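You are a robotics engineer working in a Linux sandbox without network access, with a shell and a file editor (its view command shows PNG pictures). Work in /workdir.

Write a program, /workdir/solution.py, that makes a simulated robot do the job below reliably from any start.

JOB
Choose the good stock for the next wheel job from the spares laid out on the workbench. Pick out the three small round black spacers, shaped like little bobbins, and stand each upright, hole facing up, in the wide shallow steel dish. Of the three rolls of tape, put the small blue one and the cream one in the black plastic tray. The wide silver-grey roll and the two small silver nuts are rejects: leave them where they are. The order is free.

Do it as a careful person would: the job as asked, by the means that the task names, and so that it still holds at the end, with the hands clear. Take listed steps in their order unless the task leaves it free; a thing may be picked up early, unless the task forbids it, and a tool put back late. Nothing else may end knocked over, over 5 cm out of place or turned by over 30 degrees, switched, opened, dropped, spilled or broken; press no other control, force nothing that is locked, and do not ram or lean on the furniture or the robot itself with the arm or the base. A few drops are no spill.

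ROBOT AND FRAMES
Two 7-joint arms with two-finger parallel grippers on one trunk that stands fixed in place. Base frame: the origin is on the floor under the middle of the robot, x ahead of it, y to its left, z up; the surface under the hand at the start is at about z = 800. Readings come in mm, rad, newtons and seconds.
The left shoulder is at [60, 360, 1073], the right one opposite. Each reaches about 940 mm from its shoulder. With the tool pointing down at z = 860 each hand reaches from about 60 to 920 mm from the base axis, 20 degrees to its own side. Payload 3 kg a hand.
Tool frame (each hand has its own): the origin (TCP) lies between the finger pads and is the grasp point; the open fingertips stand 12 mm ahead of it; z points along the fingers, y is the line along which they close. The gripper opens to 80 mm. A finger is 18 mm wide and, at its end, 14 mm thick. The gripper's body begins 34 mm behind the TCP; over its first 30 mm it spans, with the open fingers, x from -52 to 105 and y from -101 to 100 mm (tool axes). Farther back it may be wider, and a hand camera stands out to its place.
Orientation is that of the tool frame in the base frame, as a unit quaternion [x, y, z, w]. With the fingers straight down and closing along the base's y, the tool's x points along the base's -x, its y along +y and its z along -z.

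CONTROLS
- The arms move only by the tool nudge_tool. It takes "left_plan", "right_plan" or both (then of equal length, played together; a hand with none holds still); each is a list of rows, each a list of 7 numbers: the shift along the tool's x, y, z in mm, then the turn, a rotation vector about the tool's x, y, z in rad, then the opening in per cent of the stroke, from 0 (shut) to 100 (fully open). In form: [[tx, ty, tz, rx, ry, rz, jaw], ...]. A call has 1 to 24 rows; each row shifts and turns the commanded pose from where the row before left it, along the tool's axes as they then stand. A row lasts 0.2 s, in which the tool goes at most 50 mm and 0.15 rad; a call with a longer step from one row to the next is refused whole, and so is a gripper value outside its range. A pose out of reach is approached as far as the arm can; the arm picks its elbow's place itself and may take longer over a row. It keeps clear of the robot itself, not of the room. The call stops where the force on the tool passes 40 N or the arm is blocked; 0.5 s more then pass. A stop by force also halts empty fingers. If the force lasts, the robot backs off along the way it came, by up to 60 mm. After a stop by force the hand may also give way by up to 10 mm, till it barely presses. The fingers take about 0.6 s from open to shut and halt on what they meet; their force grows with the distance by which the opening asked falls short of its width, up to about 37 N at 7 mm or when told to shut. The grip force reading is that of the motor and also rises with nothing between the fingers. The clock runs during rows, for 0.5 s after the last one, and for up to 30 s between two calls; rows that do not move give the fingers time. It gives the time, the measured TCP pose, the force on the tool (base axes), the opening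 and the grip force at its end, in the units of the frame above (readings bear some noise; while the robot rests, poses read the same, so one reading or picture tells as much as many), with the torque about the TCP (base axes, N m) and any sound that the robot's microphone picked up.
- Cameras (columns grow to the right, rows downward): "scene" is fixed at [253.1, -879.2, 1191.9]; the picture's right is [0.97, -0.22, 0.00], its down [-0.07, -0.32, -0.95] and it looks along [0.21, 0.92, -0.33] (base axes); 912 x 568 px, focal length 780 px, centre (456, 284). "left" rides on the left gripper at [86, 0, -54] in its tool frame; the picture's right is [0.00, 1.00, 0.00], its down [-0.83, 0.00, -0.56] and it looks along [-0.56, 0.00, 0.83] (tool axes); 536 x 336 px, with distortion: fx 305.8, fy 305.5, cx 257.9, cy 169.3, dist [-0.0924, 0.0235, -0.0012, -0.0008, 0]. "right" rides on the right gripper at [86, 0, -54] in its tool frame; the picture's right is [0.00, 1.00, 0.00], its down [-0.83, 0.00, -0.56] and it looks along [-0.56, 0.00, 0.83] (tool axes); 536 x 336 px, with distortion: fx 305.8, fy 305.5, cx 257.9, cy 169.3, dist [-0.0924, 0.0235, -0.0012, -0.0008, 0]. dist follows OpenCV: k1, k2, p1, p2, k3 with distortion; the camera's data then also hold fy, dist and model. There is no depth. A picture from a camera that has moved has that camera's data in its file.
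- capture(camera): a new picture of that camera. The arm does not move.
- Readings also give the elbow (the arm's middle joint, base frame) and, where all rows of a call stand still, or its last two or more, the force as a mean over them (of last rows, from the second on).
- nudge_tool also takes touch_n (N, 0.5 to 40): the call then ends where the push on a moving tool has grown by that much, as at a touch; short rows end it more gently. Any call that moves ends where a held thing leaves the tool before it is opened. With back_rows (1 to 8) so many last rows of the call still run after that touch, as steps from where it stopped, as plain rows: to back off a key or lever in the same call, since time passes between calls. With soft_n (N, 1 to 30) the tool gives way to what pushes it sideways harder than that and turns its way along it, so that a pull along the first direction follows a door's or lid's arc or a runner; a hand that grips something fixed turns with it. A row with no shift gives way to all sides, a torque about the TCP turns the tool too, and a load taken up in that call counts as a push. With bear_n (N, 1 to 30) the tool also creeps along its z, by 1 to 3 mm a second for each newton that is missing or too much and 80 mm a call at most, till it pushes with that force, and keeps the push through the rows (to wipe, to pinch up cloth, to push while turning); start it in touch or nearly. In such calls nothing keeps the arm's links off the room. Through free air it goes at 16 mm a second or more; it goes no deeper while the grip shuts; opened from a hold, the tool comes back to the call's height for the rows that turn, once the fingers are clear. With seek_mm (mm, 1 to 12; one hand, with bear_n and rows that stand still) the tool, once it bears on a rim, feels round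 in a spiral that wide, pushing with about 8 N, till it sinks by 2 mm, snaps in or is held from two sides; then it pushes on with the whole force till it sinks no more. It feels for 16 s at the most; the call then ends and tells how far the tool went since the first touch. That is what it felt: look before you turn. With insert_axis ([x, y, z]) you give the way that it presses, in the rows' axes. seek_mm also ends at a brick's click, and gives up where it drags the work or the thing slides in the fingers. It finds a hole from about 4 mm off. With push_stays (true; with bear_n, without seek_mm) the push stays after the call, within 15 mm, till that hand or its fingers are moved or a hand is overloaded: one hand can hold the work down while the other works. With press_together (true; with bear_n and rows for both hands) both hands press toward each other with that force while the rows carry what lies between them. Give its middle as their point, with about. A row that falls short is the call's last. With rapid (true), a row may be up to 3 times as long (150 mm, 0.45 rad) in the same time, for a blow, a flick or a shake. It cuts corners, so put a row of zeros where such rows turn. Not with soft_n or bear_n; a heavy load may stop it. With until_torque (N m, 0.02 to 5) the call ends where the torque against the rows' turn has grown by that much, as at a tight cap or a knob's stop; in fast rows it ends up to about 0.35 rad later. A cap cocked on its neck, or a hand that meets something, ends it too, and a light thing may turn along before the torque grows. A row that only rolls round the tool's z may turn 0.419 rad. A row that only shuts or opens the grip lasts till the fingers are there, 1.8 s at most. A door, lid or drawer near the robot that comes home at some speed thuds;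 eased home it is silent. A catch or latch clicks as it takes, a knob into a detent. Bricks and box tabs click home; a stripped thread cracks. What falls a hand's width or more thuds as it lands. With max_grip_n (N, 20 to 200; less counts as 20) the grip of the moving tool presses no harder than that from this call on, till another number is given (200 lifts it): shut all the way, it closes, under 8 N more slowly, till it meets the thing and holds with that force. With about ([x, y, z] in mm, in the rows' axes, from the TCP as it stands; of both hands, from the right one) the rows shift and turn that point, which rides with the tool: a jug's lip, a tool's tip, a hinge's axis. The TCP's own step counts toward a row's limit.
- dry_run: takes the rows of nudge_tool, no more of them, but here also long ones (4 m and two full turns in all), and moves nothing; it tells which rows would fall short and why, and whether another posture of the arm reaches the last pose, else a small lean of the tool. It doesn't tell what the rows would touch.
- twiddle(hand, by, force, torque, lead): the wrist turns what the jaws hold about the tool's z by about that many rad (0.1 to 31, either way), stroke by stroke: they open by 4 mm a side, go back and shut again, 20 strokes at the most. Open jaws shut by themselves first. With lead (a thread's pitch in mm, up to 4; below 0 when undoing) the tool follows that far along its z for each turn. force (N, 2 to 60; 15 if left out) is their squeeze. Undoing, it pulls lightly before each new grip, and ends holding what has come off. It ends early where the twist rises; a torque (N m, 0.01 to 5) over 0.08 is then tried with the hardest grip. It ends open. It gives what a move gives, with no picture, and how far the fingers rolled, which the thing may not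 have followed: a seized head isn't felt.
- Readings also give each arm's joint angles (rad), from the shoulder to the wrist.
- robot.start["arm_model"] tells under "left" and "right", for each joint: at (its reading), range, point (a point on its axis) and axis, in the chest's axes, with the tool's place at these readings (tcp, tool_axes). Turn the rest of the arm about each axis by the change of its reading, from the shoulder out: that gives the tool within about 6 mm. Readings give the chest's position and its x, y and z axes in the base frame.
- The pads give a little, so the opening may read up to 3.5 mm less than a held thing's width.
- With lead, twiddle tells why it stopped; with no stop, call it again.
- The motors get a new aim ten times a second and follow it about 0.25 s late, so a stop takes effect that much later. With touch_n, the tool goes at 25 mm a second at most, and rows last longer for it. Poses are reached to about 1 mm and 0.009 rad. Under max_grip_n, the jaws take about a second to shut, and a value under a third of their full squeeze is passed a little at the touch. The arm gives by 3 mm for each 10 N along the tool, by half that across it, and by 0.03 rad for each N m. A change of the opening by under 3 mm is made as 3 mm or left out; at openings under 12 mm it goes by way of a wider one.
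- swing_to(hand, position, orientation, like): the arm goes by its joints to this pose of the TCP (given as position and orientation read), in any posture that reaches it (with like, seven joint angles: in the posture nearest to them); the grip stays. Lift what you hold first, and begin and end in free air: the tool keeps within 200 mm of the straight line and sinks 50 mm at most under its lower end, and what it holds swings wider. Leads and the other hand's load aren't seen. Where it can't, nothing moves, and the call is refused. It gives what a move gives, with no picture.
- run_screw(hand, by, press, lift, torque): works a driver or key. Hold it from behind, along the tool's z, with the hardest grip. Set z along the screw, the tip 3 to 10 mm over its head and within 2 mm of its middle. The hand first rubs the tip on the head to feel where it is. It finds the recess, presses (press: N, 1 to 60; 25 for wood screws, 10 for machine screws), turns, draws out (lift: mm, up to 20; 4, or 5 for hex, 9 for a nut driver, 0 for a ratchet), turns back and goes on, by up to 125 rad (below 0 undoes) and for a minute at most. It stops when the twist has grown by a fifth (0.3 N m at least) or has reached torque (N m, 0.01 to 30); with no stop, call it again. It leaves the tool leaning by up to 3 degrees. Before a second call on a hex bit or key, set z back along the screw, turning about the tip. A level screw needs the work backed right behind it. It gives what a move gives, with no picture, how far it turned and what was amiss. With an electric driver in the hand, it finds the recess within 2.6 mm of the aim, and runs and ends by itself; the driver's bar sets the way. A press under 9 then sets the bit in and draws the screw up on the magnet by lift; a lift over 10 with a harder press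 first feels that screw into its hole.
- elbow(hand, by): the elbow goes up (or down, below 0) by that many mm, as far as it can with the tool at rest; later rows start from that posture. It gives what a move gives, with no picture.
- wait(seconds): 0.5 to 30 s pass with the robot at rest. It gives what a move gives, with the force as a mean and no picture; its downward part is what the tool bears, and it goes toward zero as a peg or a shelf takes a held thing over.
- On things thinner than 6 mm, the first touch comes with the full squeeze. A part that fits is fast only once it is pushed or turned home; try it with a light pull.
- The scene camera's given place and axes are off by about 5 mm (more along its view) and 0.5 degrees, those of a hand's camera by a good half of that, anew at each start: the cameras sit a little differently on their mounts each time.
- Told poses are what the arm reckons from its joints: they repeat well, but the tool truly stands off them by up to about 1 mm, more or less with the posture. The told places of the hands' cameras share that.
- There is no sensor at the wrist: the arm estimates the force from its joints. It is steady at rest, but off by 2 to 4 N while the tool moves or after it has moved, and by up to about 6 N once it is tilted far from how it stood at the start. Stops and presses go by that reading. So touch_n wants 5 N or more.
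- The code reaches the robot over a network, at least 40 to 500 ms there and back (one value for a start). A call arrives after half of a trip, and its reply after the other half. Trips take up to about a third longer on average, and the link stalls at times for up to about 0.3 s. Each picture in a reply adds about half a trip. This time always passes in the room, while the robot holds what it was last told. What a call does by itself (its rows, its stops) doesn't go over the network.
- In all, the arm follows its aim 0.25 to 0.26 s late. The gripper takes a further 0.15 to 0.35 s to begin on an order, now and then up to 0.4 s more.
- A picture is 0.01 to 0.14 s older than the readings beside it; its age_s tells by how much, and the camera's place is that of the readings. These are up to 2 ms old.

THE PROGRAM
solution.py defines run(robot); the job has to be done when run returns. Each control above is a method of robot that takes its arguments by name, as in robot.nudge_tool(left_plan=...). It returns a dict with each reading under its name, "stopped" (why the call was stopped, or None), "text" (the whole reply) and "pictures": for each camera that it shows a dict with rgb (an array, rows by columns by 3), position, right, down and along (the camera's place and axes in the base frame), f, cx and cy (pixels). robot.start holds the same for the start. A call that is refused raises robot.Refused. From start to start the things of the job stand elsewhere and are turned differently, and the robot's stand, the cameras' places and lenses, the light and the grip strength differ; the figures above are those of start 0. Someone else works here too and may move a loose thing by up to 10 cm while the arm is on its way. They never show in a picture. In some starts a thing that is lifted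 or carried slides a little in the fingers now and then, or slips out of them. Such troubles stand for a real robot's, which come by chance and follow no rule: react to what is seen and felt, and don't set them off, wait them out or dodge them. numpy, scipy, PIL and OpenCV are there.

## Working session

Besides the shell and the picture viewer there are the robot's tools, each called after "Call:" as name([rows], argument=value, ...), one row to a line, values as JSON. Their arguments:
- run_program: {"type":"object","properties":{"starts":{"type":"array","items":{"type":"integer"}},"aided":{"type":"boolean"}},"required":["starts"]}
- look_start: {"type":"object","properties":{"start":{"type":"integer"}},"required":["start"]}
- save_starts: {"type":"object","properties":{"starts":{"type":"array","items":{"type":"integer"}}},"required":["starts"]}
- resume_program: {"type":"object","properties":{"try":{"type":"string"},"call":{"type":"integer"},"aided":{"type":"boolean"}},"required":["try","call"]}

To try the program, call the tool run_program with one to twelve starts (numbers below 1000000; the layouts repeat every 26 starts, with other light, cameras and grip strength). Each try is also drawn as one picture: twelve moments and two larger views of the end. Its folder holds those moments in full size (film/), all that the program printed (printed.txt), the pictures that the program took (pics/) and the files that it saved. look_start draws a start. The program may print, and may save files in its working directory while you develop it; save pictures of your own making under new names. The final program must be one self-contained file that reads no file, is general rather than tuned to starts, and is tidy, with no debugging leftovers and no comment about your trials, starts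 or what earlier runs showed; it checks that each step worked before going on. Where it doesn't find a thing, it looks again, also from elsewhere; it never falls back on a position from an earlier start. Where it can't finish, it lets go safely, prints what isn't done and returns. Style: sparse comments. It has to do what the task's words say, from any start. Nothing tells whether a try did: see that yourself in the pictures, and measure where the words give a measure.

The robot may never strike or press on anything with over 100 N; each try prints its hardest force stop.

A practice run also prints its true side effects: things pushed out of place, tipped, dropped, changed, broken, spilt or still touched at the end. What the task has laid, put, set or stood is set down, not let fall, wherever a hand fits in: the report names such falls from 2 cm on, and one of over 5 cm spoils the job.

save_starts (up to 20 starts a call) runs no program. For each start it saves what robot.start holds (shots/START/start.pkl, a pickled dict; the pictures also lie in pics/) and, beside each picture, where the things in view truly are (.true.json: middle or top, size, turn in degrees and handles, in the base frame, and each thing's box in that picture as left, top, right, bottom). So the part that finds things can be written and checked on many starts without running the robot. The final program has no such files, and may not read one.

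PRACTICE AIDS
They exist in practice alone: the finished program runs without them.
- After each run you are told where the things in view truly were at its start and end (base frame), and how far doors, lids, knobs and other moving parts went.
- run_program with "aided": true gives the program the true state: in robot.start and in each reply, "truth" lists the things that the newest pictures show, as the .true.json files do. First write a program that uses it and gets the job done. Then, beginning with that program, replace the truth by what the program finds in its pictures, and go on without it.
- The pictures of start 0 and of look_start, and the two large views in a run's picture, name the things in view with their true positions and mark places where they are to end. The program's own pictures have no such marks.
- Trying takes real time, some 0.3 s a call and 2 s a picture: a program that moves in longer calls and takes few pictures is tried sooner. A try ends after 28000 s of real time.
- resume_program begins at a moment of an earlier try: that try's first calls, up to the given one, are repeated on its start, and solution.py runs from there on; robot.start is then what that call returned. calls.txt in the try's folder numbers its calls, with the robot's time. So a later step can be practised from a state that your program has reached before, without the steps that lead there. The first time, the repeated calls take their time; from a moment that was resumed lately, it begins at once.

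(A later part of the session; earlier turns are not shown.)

```bash
cd /workdir && cat dev/p3_plan.py dev/p4_arms.py
```

```text
# ---------------------------------------------------------------- planning
# A pose is (x, y, z, yaw, tilt): the tool's x heads along yaw, the fingers close along a level line,
# and a positive tilt swings them toward the camera's side.

SHOULDER = dict(left=np.array([60.0, 360.0, 1073.0]), right=np.array([60.0, -360.0, 1073.0]))
ARM_LENGTH, WRIST_BACK, WRIST_ASIDE = 719.0, 207.0, 88.0
TWISTS = dict(right=np.radians(np.arange(-90, 191, 10)), left=-np.radians(np.arange(-90, 191, 10)))
TILTS = np.radians([0, 8, 15, 20, 25, 30, 35])
STROKE = 80.0
WIDTH = dict(spacer=16.0, blue=62.0, cream=18.0)
OPEN_TO_PICK = dict(spacer=32.0, blue=80.0, cream=46.0)
OPEN_TO_LEAVE = dict(spacer=23.0, blue=72.0, cream=30.0)
BODY = np.vstack([box((-15, 0, 15), np.linspace(-101, 101, 21), (-34,)), box((-22, 22), np.linspace(-101, 101, 11), (-42,)),
                  box((-32, 32), np.linspace(-101, 101, 5), (-100,)), box((-52, -40), (-17, 0, 17), (-44.5,)),
                  box((76, 96), (-15, 15), (-46,)), box((109,), (-15, 15), (-66,))])


def frame(yaw, tilt):
    yaw, tilt = np.broadcast_arrays(yaw, tilt)
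    c, s, ct, st = np.cos(yaw), np.sin(yaw), np.cos(tilt), np.sin(tilt)
    return np.stack([np.stack([c * ct, s * ct, st], -1), np.stack([s, -c, 0 * s], -1),
                     np.stack([c * st, s * st, -ct], -1)], -1)


def plain_yaw(hand, xy):
    """The yaw at which the wrist is untwisted, with the camera on the shoulder's side."""
    d = np.asarray(xy)[..., :2] - SHOULDER[hand][:2]
    return np.arctan2(d[..., 1], d[..., 0]) + np.pi


def spare_reach(hand, pose):
    axis = frame(pose[..., 3], pose[..., 4])[..., 2]
    wrist = pose[..., :3] - WRIST_BACK * axis - SHOULDER[hand]
    along = (wrist * axis).sum(-1)
    across = np.linalg.norm(wrist - along[..., None] * axis, axis=-1)
    return ARM_LENGTH - np.hypot(along, across - WRIST_ASIDE)


def hand_points(opening):
    w = opening / 2
    fingers = [np.vstack([box((-9, 0, 9), (s * w, s * (w + 7), s * (w + 14)), (12,)),
                          box((-10, 0, 10), (s * w, s * (w + 15)), (3, -5)),
                          box((-11, 0, 11), (s * w, s * (w + 26)), (-22,))]) for s in (-1, 1)]
    return np.vstack(fingers + [BODY])


def clearance(points, thing):
    """How far points stay from a thing; height counts threefold, as it is better known."""
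    above = points[..., 2] - thing.top
    aside = thing.outside(points)
    if thing.kind in ("dish", "tray"):
        flare = np.clip(11 + 0.4 * above, 0, 11)
        aside = np.maximum(aside, flare - thing.outside(points, floor=True))
    return np.maximum(aside, 3 * above).min(-1)


def pose_cost(hand, poses, opening, things):
    """Infinite out of reach or in collision, and growing as either comes near."""
    reach = spare_reach(hand, poses)
    ok = reach > 6
    cost = np.where(ok, (np.maximum(35 - reach, 0) / 13) ** 2, np.inf)
    usable = poses[ok]
    points = usable[:, None, :3] + hand_points(opening) @ frame(usable[:, 3], usable[:, 4]).transpose(0, 2, 1)
    for thing in things:
        if ok.any() and thing.outside(usable).min() < 125:
            gap = clearance(points, thing)
            cost[ok] += np.where((gap > 2) | (thing.kind == "nut"), (np.maximum(12 - gap, 0) / 4) ** 2, np.inf)
    return cost


@dataclass
class Grip:
    hand: str
    kind: str
    tilt: float
    side: int = 0
    rise: float = 0.0

    @property
    def height(self):
        """Of the grasp point over the thing's foot; a tilted hand takes the rolls higher up."""
        tips = dict(spacer=1.8, blue=3.5 + 5 * self.tilt, cream=5 + 8 * self.tilt)[self.kind] + self.rise
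        return tips + 12 * np.cos(self.tilt) + 9 * abs(np.sin(self.tilt))

    def aside(self, yaw):
        """From the grasp point to the thing's middle: the cream roll is wider than the jaws and is held by its wall."""
        return self.side * (RADIUS["cream"] + CREAM_BORE) / 2 * frame(yaw, 0)[..., :2, 1]

    def poses(self, spots, foot, twists):
        """The poses [spot, twist] that hold the thing on each spot."""
        spots = np.reshape(spots, (-1, 1, 2))
        yaw = plain_yaw(self.hand, spots) + twists
        return np.concatenate([at_height(spots - self.aside(yaw), foot + self.height), at_height(yaw[..., None], self.tilt)], -1)

    def options(self, site, opening, things):
        twists = TWISTS[self.hand]
        poses = self.poses(site.spots, site.foot, twists)
        return poses, pose_cost(self.hand, poses, opening, things) + site.costs[:, None] + 0.15 * np.abs(twists)

    @property
    def cost(self):
        return 8 * self.tilt ** 2 + self.rise


def grips(kind, hands=("left", "right")):
    return [Grip(hand, kind, tilt, side, rise) for hand in hands for tilt in TILTS
            for side in ((1, -1) if kind == "cream" else (0,)) for rise in ((0, 1.5) if kind == "spacer" else (0,))]


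@dataclass
class Site:
    """Spots where a thing may stand, each with a cost."""
    spots: np.ndarray
    costs: np.ndarray
    foot: float
    holder: Thing = None


def site_of(thing):
    return Site(thing.xy[None], np.zeros(1), thing.foot)


@dataclass
class Plan:
    cost: float
    grip: Grip
    pick: np.ndarray
    place: np.ndarray


def plan_transfers(thing, site, things, choices=None):
    """Ways to take the thing to the site with one hand at one tilt, best first."""
    others = [t for t in things if t is not thing]
    plans = []
    for grip in choices or grips(thing.kind):
        (picks,), (pick_cost,) = grip.options(site_of(thing), OPEN_TO_PICK[thing.kind], others)
        if not len(site.spots) or not np.isfinite(pick_cost).any():
            continue
        places, place_cost = grip.options(site, OPEN_TO_LEAVE[thing.kind], others)
        twists = TWISTS[grip.hand]
        total = pick_cost[:, None] + place_cost.min(0) + 0.3 * np.abs(twists[:, None] - twists) + grip.cost
        i, j = np.unravel_index(total.argmin(), total.shape)
        plans.append(Plan(total[i, j], grip, picks[i], places[place_cost[:, j].argmin(), j]))
    return sorted((p for p in plans if np.isfinite(p.cost)), key=lambda p: p.cost)


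def free_spots(kind, holder, things):
    """Spots on a container's floor with room for the thing; cramped ones cost more."""
    step, wall, apart = (4, 14, 10) if holder.kind == "dish" else (8, 5, 4)
    cells = Grid(-TRAY_HALF // step * step, TRAY_HALF, step).xy.reshape(-1, 2)
    spots = holder.xy + cells @ turn2(holder.yaw).T
    room = -holder.outside(spots, floor=True) - RADIUS[kind] - wall
    for thing in things:
        if thing.foot > BENCH:
            room = np.minimum(room, thing.outside(spots) - RADIUS[kind] - apart)
    costs = (np.maximum(12 - room, 0) / 7) ** 2 * (holder.kind == "tray")
    return Site(spots[room > 0], costs[room > 0], DISH_FLOOR if holder.kind == "dish" else TRAY_FLOOR, holder)


def dish_site(dish, things):
    """Three slots in a triangle, drawn in toward the shoulder as the dish lies farther off."""
    site = free_spots("spacer", dish, things)
    away = min((dish.xy - s[:2] for s in SHOULDER.values()), key=np.linalg.norm)
    far = np.clip((np.linalg.norm(away) - 790) / 70, 0, 1)
    slots = (1 - far) * np.array([[-26, 0], [12, 23], [12, -23]]) + far * np.array([[-35, 0], [-10, 20], [-10, -20]])
    slots = dish.xy + slots @ turn2(np.arctan2(away[1], away[0])).T
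    site.costs = (np.linalg.norm(site.spots[:, None] - slots, axis=-1).min(1) / 3) ** 1.5
    return site


def tray_site(kind, tray, things, later=None):
    """Spots in the tray, each charged with the best that it leaves for the later roll."""
    site = free_spots(kind, tray, things)
    rest = later and free_spots(later, tray, things)
    if rest and len(rest.spots):
        base = np.min([g.options(rest, OPEN_TO_LEAVE[later], [tray])[1].min(1) + g.cost for g in grips(later)], 0)
        gap = np.linalg.norm(site.spots[:, None] - rest.spots, axis=-1) - RADIUS[kind] - RADIUS[later]
        crowding = np.where(gap > 8, (np.maximum(20 - gap, 0) / 7) ** 2, np.inf)
        site.costs = site.costs + np.minimum((base + crowding).min(1), 40)
    return site


def bench_site(thing, things, landmarks):
    """Free spots of the bench that lie between the things found on it, best where both hands reach."""
    spots = Grid((350, -300), (760, 301), 25).xy.reshape(-1, 2)
    outline = cv2.convexHull(np.float32(landmarks))
    inside = np.array([cv2.pointPolygonTest(outline, tuple(map(float, p)), True) for p in spots])
    room = np.min([t.outside(spots) for t in things if t is not thing], 0) - RADIUS[thing.kind]
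    farthest = np.max([np.linalg.norm(spots - s[:2], axis=1) for s in SHOULDER.values()], 0)
    ok = (inside > 20) & (room > 12)
    costs = (np.maximum(50 - room, 0) / 15) ** 2 + (np.maximum(farthest - 700, 0) / 30) ** 2
    costs += np.linalg.norm(spots - thing.xy, axis=1) / 300
    return Site(spots[ok], costs[ok], BENCH)

# ---------------------------------------------------------------- moving

TRAVEL = BENCH + 90
PARK = dict(left=(310.0, 500.0, BENCH + 380), right=(310.0, -500.0, BENCH + 380))


class Trouble(Exception):
    """A step did not work out; the things have to be looked at again."""


def raised(pose, z):
    return np.r_[pose[:2], z, pose[3:]]


class Arms:
    def __init__(self, robot):
        self.robot, self.state = robot, robot.start
        self.jaw = {hand: self.opening(hand) for hand in SHOULDER}

    def opening(self, hand):
        return float(np.clip(self.state[hand + "_opening"], 0, STROKE))

    def placement(self, hand):
        return np.array(self.state[hand + "_position"], float), Rotation.from_quat(self.state[hand + "_orientation"]).as_matrix()

    def pose(self, hand):
        p, axes = self.placement(hand)
        yaw = np.arctan2(axes[0, 1], -axes[1, 1])
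        tilt = np.arctan2(axes[:2, 2] @ [np.cos(yaw), np.sin(yaw)], -axes[2, 2])
        middle = plain_yaw(hand, p) + TWISTS[hand].mean()
        return np.r_[p, middle + (yaw - middle + np.pi) % (2 * np.pi) - np.pi, tilt]

    def rows(self, hand, poses):
        p, axes = self.placement(hand)
        rows = []
        for pose in poses:
            new = frame(pose[3], pose[4])
            turn = Rotation.from_matrix(axes.T @ new).as_rotvec()
            rows.append([float(v) for v in (*axes.T @ (pose[:3] - p), *turn, 100 * self.jaw[hand] / STROKE)])
            p, axes = pose[:3], new
        return rows

    def send(self, paths, **options):
        self.state = self.robot.nudge_tool(**{hand + "_plan": self.rows(hand, poses) for hand, poses in paths.items()}, **options)
        return self.state["stopped"]

    def move(self, targets, pace=1.0):
        """Takes each hand straight to its pose, easing in and out."""
        for _ in range(6):
            starts = {hand: self.pose(hand) for hand in targets}
            spans = {hand: targets[hand] - starts[hand] for hand in targets}
            length = max(max(np.linalg.norm(d[:3]) / 46, np.linalg.norm(d[3:]) / 0.135) for d in spans.values())
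            count = int(1.5 * length / pace) + 2
            legs = -(-count // 23)
            u = np.minimum(np.arange(1, -(-count // legs) + 2) / -(-count // legs), 1)[:, None]
            stopped = self.send({hand: starts[hand] + u * u * (3 - 2 * u) * spans[hand] / legs for hand in targets})
            if stopped:
                raise Trouble(stopped)
            if legs == 1:
                break
        for hand, target in targets.items():
            miss = np.abs(self.pose(hand) - target)
            if miss[:3].max() > 8 or miss[3:].max() > 0.06:
                raise Trouble(f"the {hand} hand fell short")

    def go(self, hand, pose, pace=1.0):
        self.move({hand: pose}, pace)

    def reachable(self, hand, waypoints):
        poses = [self.pose(hand)]
        for pose in waypoints:
            poses.extend(np.linspace(poses[-1], pose, 2 + int(abs(pose[3] - poses[-1][3]) / 1.2))[1:])
        return "fall short" not in self.robot.dry_run(**{hand + "_plan": self.rows(hand, poses[1:])})["text"]

    def rise(self, hand, z=TRAVEL):
        if self.pose(hand)[2] < z - 3:
            self.go(hand, raised(self.pose(hand), z))

    def park(self, hand):
        pose = np.r_[PARK[hand], plain_yaw(hand, PARK[hand]), 0]
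        if np.abs(self.pose(hand) - pose)[:3].max() > 10:
            self.rise(hand)
            self.go(hand, pose)

    def lower(self, hand, pose, step, force):
        """Goes down to the pose, or until it touches something; tells whether it touched."""
        for _ in range(5):
            start = self.pose(hand)
            count = int(np.clip(np.ceil(np.linalg.norm(pose[:3] - start[:3]) / step), 1, 24))
            stopped = self.send({hand: np.linspace(start, pose, count + 1)[1:]}, touch_n=force)
            if not stopped:
                return False
            if "force" not in stopped:
                raise Trouble(stopped)
            if start[2] - self.pose(hand)[2] < 1.5:
                break
        return True

    def set_jaw(self, hand, opening):
        self.jaw[hand] = opening
        self.state = self.robot.nudge_tool(**{hand + "_plan": [[0, 0, 0, 0, 0, 0, 100 * opening / STROKE]]})

    def look(self, hand, load=None):
        p, axes = self.placement(hand)
        blockers = [p + points @ axes.T for points in finger_hulls(self.opening(hand))]
        picture = self.robot.capture(camera=hand)["pictures"][hand]
        return View(picture, blockers + ([hull_points(load)] if load else []))
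```

```bash
cd /workdir && cat dev/p5_job.py dev/p9_dev.py dev/build.sh
```

```text
# ---------------------------------------------------------------- the job

NAMES = dict(spacer="spacer", blue="blue tape", cream="cream tape", dish="steel dish", tray="black tray")
SPACERS = 3
# Survey stations: x, tilt in degrees, y of the left hand, y of the right hand.
STATIONS = [(430, 25, 400, -100), (430, 25, 100, -400), (640, 8, 100, -400), (640, 8, 400, -100)]
STATION_SHIFTS = [(0, 0), (-70, 110), (-40, -110)]


def look_pose(hand, xy, z, yaw, tilt):
    """A pose at that height whose camera looks steeply down on xy."""
    camera = frame(yaw, tilt) @ [86, 0, -54]
    heading = np.array([np.cos(yaw), np.sin(yaw)])
    pose = np.r_[xy - camera[:2] + 0.3 * (z + camera[2] - BENCH) * heading, z, yaw, tilt]
    return pose if spare_reach(hand, pose) > 10 else np.r_[xy, z, yaw, tilt]


class Job:
    def __init__(self, robot):
        self.arms = Arms(robot)
        self.things, self.landmarks, self.not_spacers = [], [], []
        self.held = None

    def all(self, kind):
        return [t for t in self.things if t.kind == kind]

    def one(self, kind):
        return next(iter(self.all(kind)), None)

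    def placed(self, kind):
        return [t for t in self.all(kind) if t.foot > BENCH and not t.lying]

    def undone(self):
        missing = SPACERS - len(self.placed("spacer"))
        return ([f"{missing} of the spacers not standing in the dish"] if missing > 0 else []) + \
               [f"{NAMES[kind]} not in the tray" for kind in ("blue", "cream") if not self.placed(kind)]

    def survey(self, shift):
        arms, views = self.arms, []
        for hand in SHOULDER:
            if arms.pose(hand)[2] < BENCH + 200:
                arms.park(hand)
        arms.jaw = dict(left=0.0, right=0.0)
        for x, tilt, *ys in STATIONS:
            arms.move({hand: np.r_[x + shift[0], y + shift[1], BENCH + 360, np.pi, np.radians(tilt)]
                       for hand, y in zip(("left", "right"), ys)})
            views += [arms.look("left"), arms.look("right")]
        self.things = find_large(views)
        spots, lumps = find_small(views, Grid((150, -850), (1050, 750), 2), self.things)
        spots = [s for s in spots if min(np.linalg.norm(s.xy - p[:2]) for p in SHOULDER.values()) < 900
                 and (s.score > 0.95 or all(np.linalg.norm(s.xy - xy) > 12 for xy in self.not_spacers))]
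        if self.one("dish") and sum(s.score > 0.95 for s in spots) < SPACERS:
            self.inspect_dish()
        self.things += spots[:max(SPACERS - len(self.all("spacer")), 0)]
        self.things += [n for n in lumps if all(s.outside(n.xy) > 4 for s in self.all("spacer"))]
        self.landmarks += [t.xy for t in self.things if t.kind != "nut" and (t.kind != "spacer" or t.score > 0.95)]

    def take_over(self, hand):
        self.arms.park("left" if hand == "right" else "right")
        self.arms.rise(hand)

    def inspect_dish(self):
        dish = self.one("dish")
        hand = min(SHOULDER, key=lambda h: np.linalg.norm(dish.xy - SHOULDER[h][:2]))
        for twist, tilt in ((0, 0.3), (np.pi * np.sign(TWISTS[hand].mean()), 0.4)):
            pose = look_pose(hand, dish.xy, BENCH + 130, plain_yaw(hand, dish.xy) + twist, tilt)
            if spare_reach(hand, pose) > 10:
                break
        self.take_over(hand)
        self.arms.go(hand, pose)
        self.read_dish(self.arms.look(hand))

    def read_dish(self, view):
        dish = self.one("dish")
        seen = find_round([view], Grid.around(dish.xy, 110, 1), "dish")
        if not seen or np.linalg.norm(seen.xy - dish.xy) > 15:
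            raise Trouble("the dish is no longer where it was")
        dish.xy = seen.xy
        spots = find_small([view], Grid.around(dish.xy, 80, 1), [], DISH_FLOOR)[0]
        inside = []
        for spacer in sorted((fit_spacer(view, s) for s in spots if dish.outside(s.xy, floor=True) < 0), key=lambda s: -s.score):
            if spacer.score > 0.4 and all(s.outside(spacer.xy) > 5 for s in inside):
                inside.append(spacer)
        self.things = [t for t in self.things if t.kind != "spacer" or t.foot == BENCH] + inside

    def site_for(self, thing):
        others = [t for t in self.things if t is not thing]
        if thing.kind == "spacer":
            return dish_site(self.one("dish"), others)
        later = "cream" if thing.kind == "blue" and not self.placed("cream") else None
        return tray_site(thing.kind, self.one("tray"), others, later)

    def choose(self, thing):
        """The best plan that the arm can follow: straight to the container, or else to a spot for the other hand."""
        for site in (self.site_for(thing), bench_site(thing, self.things, self.landmarks)):
            for plan in plan_transfers(thing, site, self.things)[:6]:
                self.take_over(plan.grip.hand)
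                stops = [raised(plan.pick, TRAVEL), plan.pick, raised(plan.pick, TRAVEL), raised(plan.place, TRAVEL), plan.place]
                if self.arms.reachable(plan.grip.hand, stops):
                    return plan, site
        raise Trouble(f"no way to take the {NAMES[thing.kind]}")

    def close_look(self, thing, plan):
        """Finds the thing again from just above it; tells whether the plan still fits."""
        arms, hand = self.arms, plan.grip.hand
        arms.jaw[hand] = OPEN_TO_PICK[thing.kind]
        if thing.kind == "spacer":
            arms.go(hand, look_pose(hand, thing.xy, TRAVEL, *plan.pick[3:]))
            view = arms.look(hand)
            spots = find_small([view], Grid.around(thing.xy, 45, 1), [], thing.foot)[0]
            fits = [fit_spacer(view, s) for s in spots if s.score > 0.8 and thing.outside(s.xy) < 12]
            seen = max(fits, key=lambda s: s.score, default=None)
            if not seen or seen.score < 0.5:
                self.not_spacers.append(thing.xy)
                raise Trouble("no spacer at the dark spot")
        else:
            arms.go(hand, raised(plan.pick, BENCH + 135))
            view = arms.look(hand)
            seen = find_round([view], Grid.around(thing.xy, 100, 1), thing.kind, thing.foot)
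            if not seen or np.linalg.norm(seen.xy - thing.xy) > 20:
                raise Trouble(f"the {NAMES[thing.kind]} is no longer where it was")
        shift, same = seen.xy - thing.xy, seen.lying == thing.lying
        thing.xy, thing.yaw, thing.lying = seen.xy, seen.yaw, seen.lying
        plan.pick[:2] += shift
        return same and np.linalg.norm(shift) < 9

    def pick(self, thing, plan):
        arms, hand = self.arms, plan.grip.hand
        arms.go(hand, raised(plan.pick, TRAVEL - 15))
        if arms.lower(hand, raised(plan.pick, plan.pick[2] + 8), 10, 8) or \
                (arms.lower(hand, plan.pick, 3, 8) and arms.pose(hand)[2] > plan.pick[2] + 1.5):
            raise Trouble(f"the hand met something on its way down to the {NAMES[thing.kind]}")
        arms.set_jaw(hand, 0)
        if not -4 < arms.opening(hand) - WIDTH[thing.kind] < 3:
            arms.set_jaw(hand, OPEN_TO_PICK[thing.kind])
            raise Trouble(f"the fingers missed the {NAMES[thing.kind]}")
        self.held = thing, plan.grip

    def holding(self):
        thing, grip = self.held
        return self.arms.opening(grip.hand) > WIDTH[thing.kind] - 8

    def load(self):
        """The held thing where it hangs now."""
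        thing, grip = self.held
        pose = self.arms.pose(grip.hand)
        return replace(thing, xy=pose[:2] + grip.aside(pose[3]), foot=pose[2] - grip.height)

    def carry(self, place):
        thing, grip = self.held
        z = BENCH + HEIGHT["grey"] + 8 + grip.height
        for pose in (raised(self.arms.pose(grip.hand), z), raised(place, z)):
            self.arms.go(grip.hand, pose, 0.7)
            if not self.holding():
                raise Trouble(f"the {NAMES[thing.kind]} slipped out")

    def best_place(self, site):
        thing, grip = self.held
        poses, cost = grip.options(site, OPEN_TO_LEAVE[thing.kind], [t for t in self.things if t is not thing])
        if not np.isfinite(cost).any():
            raise Trouble(f"no room within reach for the {NAMES[thing.kind]}")
        span = np.abs(poses - self.arms.pose(grip.hand))
        cost = cost + 1.5 * span[..., 3] + np.linalg.norm(span[..., :2], axis=-1) / 100
        return poses[np.unravel_index(cost.argmin(), cost.shape)]

    def check_holder(self, holder):
        """Finds the container again from over it and tells how far it had been off."""
        hand = self.held[1].hand
        view = self.arms.look(hand, self.load())
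        if holder.kind == "dish":
            seen = find_round([view], Grid.around(holder.xy, 190, 1.5), "dish")
        else:
            seen = find_tray([view], Grid.around(holder.xy, 300, 4), holder.yaw + np.radians(np.arange(-30, 31, 5)))
        return seen

    def set_down(self, place, foot):
        (thing, grip), arms = self.held, self.arms
        arms.go(grip.hand, raised(place, arms.pose(grip.hand)[2]))
        touched = arms.lower(grip.hand, raised(place, place[2] + 7), 10, 6) or \
            arms.lower(grip.hand, raised(place, place[2] - 7), 1.2, 5)
        if not self.holding():
            raise Trouble(f"the {NAMES[thing.kind]} slipped out")
        if not touched or arms.pose(grip.hand)[2] - place[2] > (8 if thing.kind == "spacer" else 15):
            raise Trouble(f"the {NAMES[thing.kind]} did not meet the surface where it should")
        thing.xy, thing.foot = self.load().xy, foot
        self.release()

    def release(self):
        (thing, grip), self.held = self.held, None
        self.arms.set_jaw(grip.hand, OPEN_TO_LEAVE[thing.kind])
        self.arms.rise(grip.hand)

    def transfer(self, thing):
        for _ in range(3):
            plan, site = self.choose(thing)
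            if self.close_look(thing, plan):
                break
        else:
            raise Trouble(f"the {NAMES[thing.kind]} is not seen steadily")
        self.pick(thing, plan)
        self.carry(plan.place)
        place = plan.place
        if site.holder:
            seen = self.check_holder(site.holder)
            print("holder", seen, site.holder)
            if site.holder.kind == "dish":
                if not seen:
                    raise Trouble("the dish is no longer where it was")
                place = place + np.r_[seen.xy - site.holder.xy, 0, 0, 0]
                site.holder.xy = seen.xy
        self.set_down(place, site.foot)
        if site.holder and site.holder.kind == "dish":
            hand = plan.grip.hand
            self.arms.go(hand, look_pose(hand, site.holder.xy, BENCH + 130, *place[3:]))
            self.read_dish(self.arms.look(hand))

    def recover(self):
        """Sets down whatever is still held and lifts the hands clear."""
        if self.held and self.holding():
            thing, grip = self.held
            try:
                place = self.best_place(bench_site(self.load(), [t for t in self.things if t is not thing], self.landmarks))
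                self.carry(place)
                self.set_down(place, BENCH)
            except Trouble:
                if self.held and self.holding():
                    self.arms.lower(grip.hand, raised(self.arms.pose(grip.hand), BENCH), 5, 6)
                    self.release()
        self.held = None
        for hand in SHOULDER:
            self.arms.rise(hand)

    def next_thing(self):
        for kind, holder in (("spacer", "dish"), ("blue", "tray"), ("cream", "tray")):
            for thing in self.all(kind):
                if self.one(holder) and thing not in self.placed(kind):
                    return thing
        return None

    def work(self):
        fruitless = 0
        for _ in range(8):
            try:
                self.survey(STATION_SHIFTS[fruitless % len(STATION_SHIFTS)])
                if not self.undone():
                    return
                fruitless += not self.next_thing()
                if fruitless > len(STATION_SHIFTS):
                    return
                for _ in range(12):
                    thing = self.next_thing()
                    if thing:
                        self.transfer(thing)
            except Trouble as trouble:
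                print(f"Looking again: {trouble}")
                self.recover()


def run(robot):
    job = Job(robot)
    job.work()
    for hand in SHOULDER:
        job.arms.park(hand)
    print("Not done: " + "; ".join(job.undone()) if job.undone() else "Done.")


# ---- development logging
import pickle as _pk, builtins as _bi, traceback as _tb
_run, _log, _views, _out = run, open("log.txt", "w"), [], []
def _L(*a):
    _bi.print(*a, file=_log, flush=True)
def print(*a):
    _L("PRINT", *a)
    if not str(a[0]).startswith("holder"): _out.append(str(a[0])[:110])
class _R:
    def __init__(s, r): s.r, s.start, s.Refused, s.n, s.truth, s.pos = r, r.start, r.Refused, 0, r.start.get("truth"), {}
    def __getattr__(s, k):
        def f(**kw):
            s.n += 1
            o = getattr(s.r, k)(**kw)
            if o.get("truth"): s.truth = o["truth"]
            if k == "nudge_tool":
                hs = [h for h in ("left", "right") if h + "_plan" in kw]
                _L(f"  #{s.n} t{o['clock']}", *[f"{h[0]} n{len(kw[h+'_plan'])} {o[h+'_position']} w{o[h+'_opening']} F{o[h+'_force']}" for h in hs], kw.get("touch_n", ""), o["stopped"] or "",
                   *[l for l in o["text"].split("\n") if not l.startswith(("left_", "right_", "chest", "clock", "stopped")) and "allow a turn" not in l])
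            elif k == "dry_run": _L(f"  #{s.n} dry", o["text"])
            elif k == "capture" and o.get("truth"):
                for t in o["truth"]:
                    if "centre" in t:
                        key = (t["name"], tuple(t["centre"]), t["tilt"])
                        if key not in s.pos: s.pos[key] = 1; _L("   TRUE", *key)
            return o
        return f
def _wrap(cls, name, after):
    old = getattr(cls, name)
    def f(self, *a, **k):
        r = old(self, *a, **k); after(self, r, *a, **k); return r
    setattr(cls, name, f)
def _T(t): return f"{t.kind}({t.xy[0]:.1f},{t.xy[1]:.1f},{t.foot:.0f}{',LYING' if t.lying else ''}{f',y{np.degrees(t.yaw):.0f}' if t.kind=='tray' or t.lying else ''}|{t.score:.2f})"
Thing.__repr__ = _T
def _look(self, v, hand, load=None):
    import inspect
    _views.append(dict(v.cam, cam=hand, n=self.robot.n, tag=inspect.stack()[2].function, truth=self.robot.truth, free=np.packbits(v.free), pose=self.pose(hand), opening=self.opening(hand)))
_wrap(Arms, "look", _look)
_wrap(Job, "survey", lambda s, r, *a: _L("SURVEY", [t for t in s.things if t.kind != "nut"], len(s.all("nut"))))
_wrap(Job, "choose", lambda s, r, t: _L("PLAN", t, r[0].grip, f"c{r[0].cost:.1f}", r[0].pick.round(2), r[0].place.round(2), r[1].holder))
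_wrap(Job, "close_look", lambda s, r, t, p: _L("LOOK", t, r))
_wrap(Job, "read_dish", lambda s, r, *a: _L("DISH", s.one("dish"), [t for t in s.all("spacer") if t.foot > BENCH]))
def run(robot):
    try: _run(_R(robot))
    except Exception:
        _L(_tb.format_exc()); raise
    finally:
        _pk.dump(_views, open("views.pkl", "wb")); _bi.print(" / ".join(_out))
#!/bin/bash
cd /workdir/dev; cat p1_head.py p2_vision.py p3_plan.py p4_arms.py p5_job.py > ../solution.py
[ "$1" = final ] || cat p9_dev.py >> ../solution.py
cd ..; python3 -c "import ast;ast.parse(open('solution.py').read())" && wc -l solution.py
```

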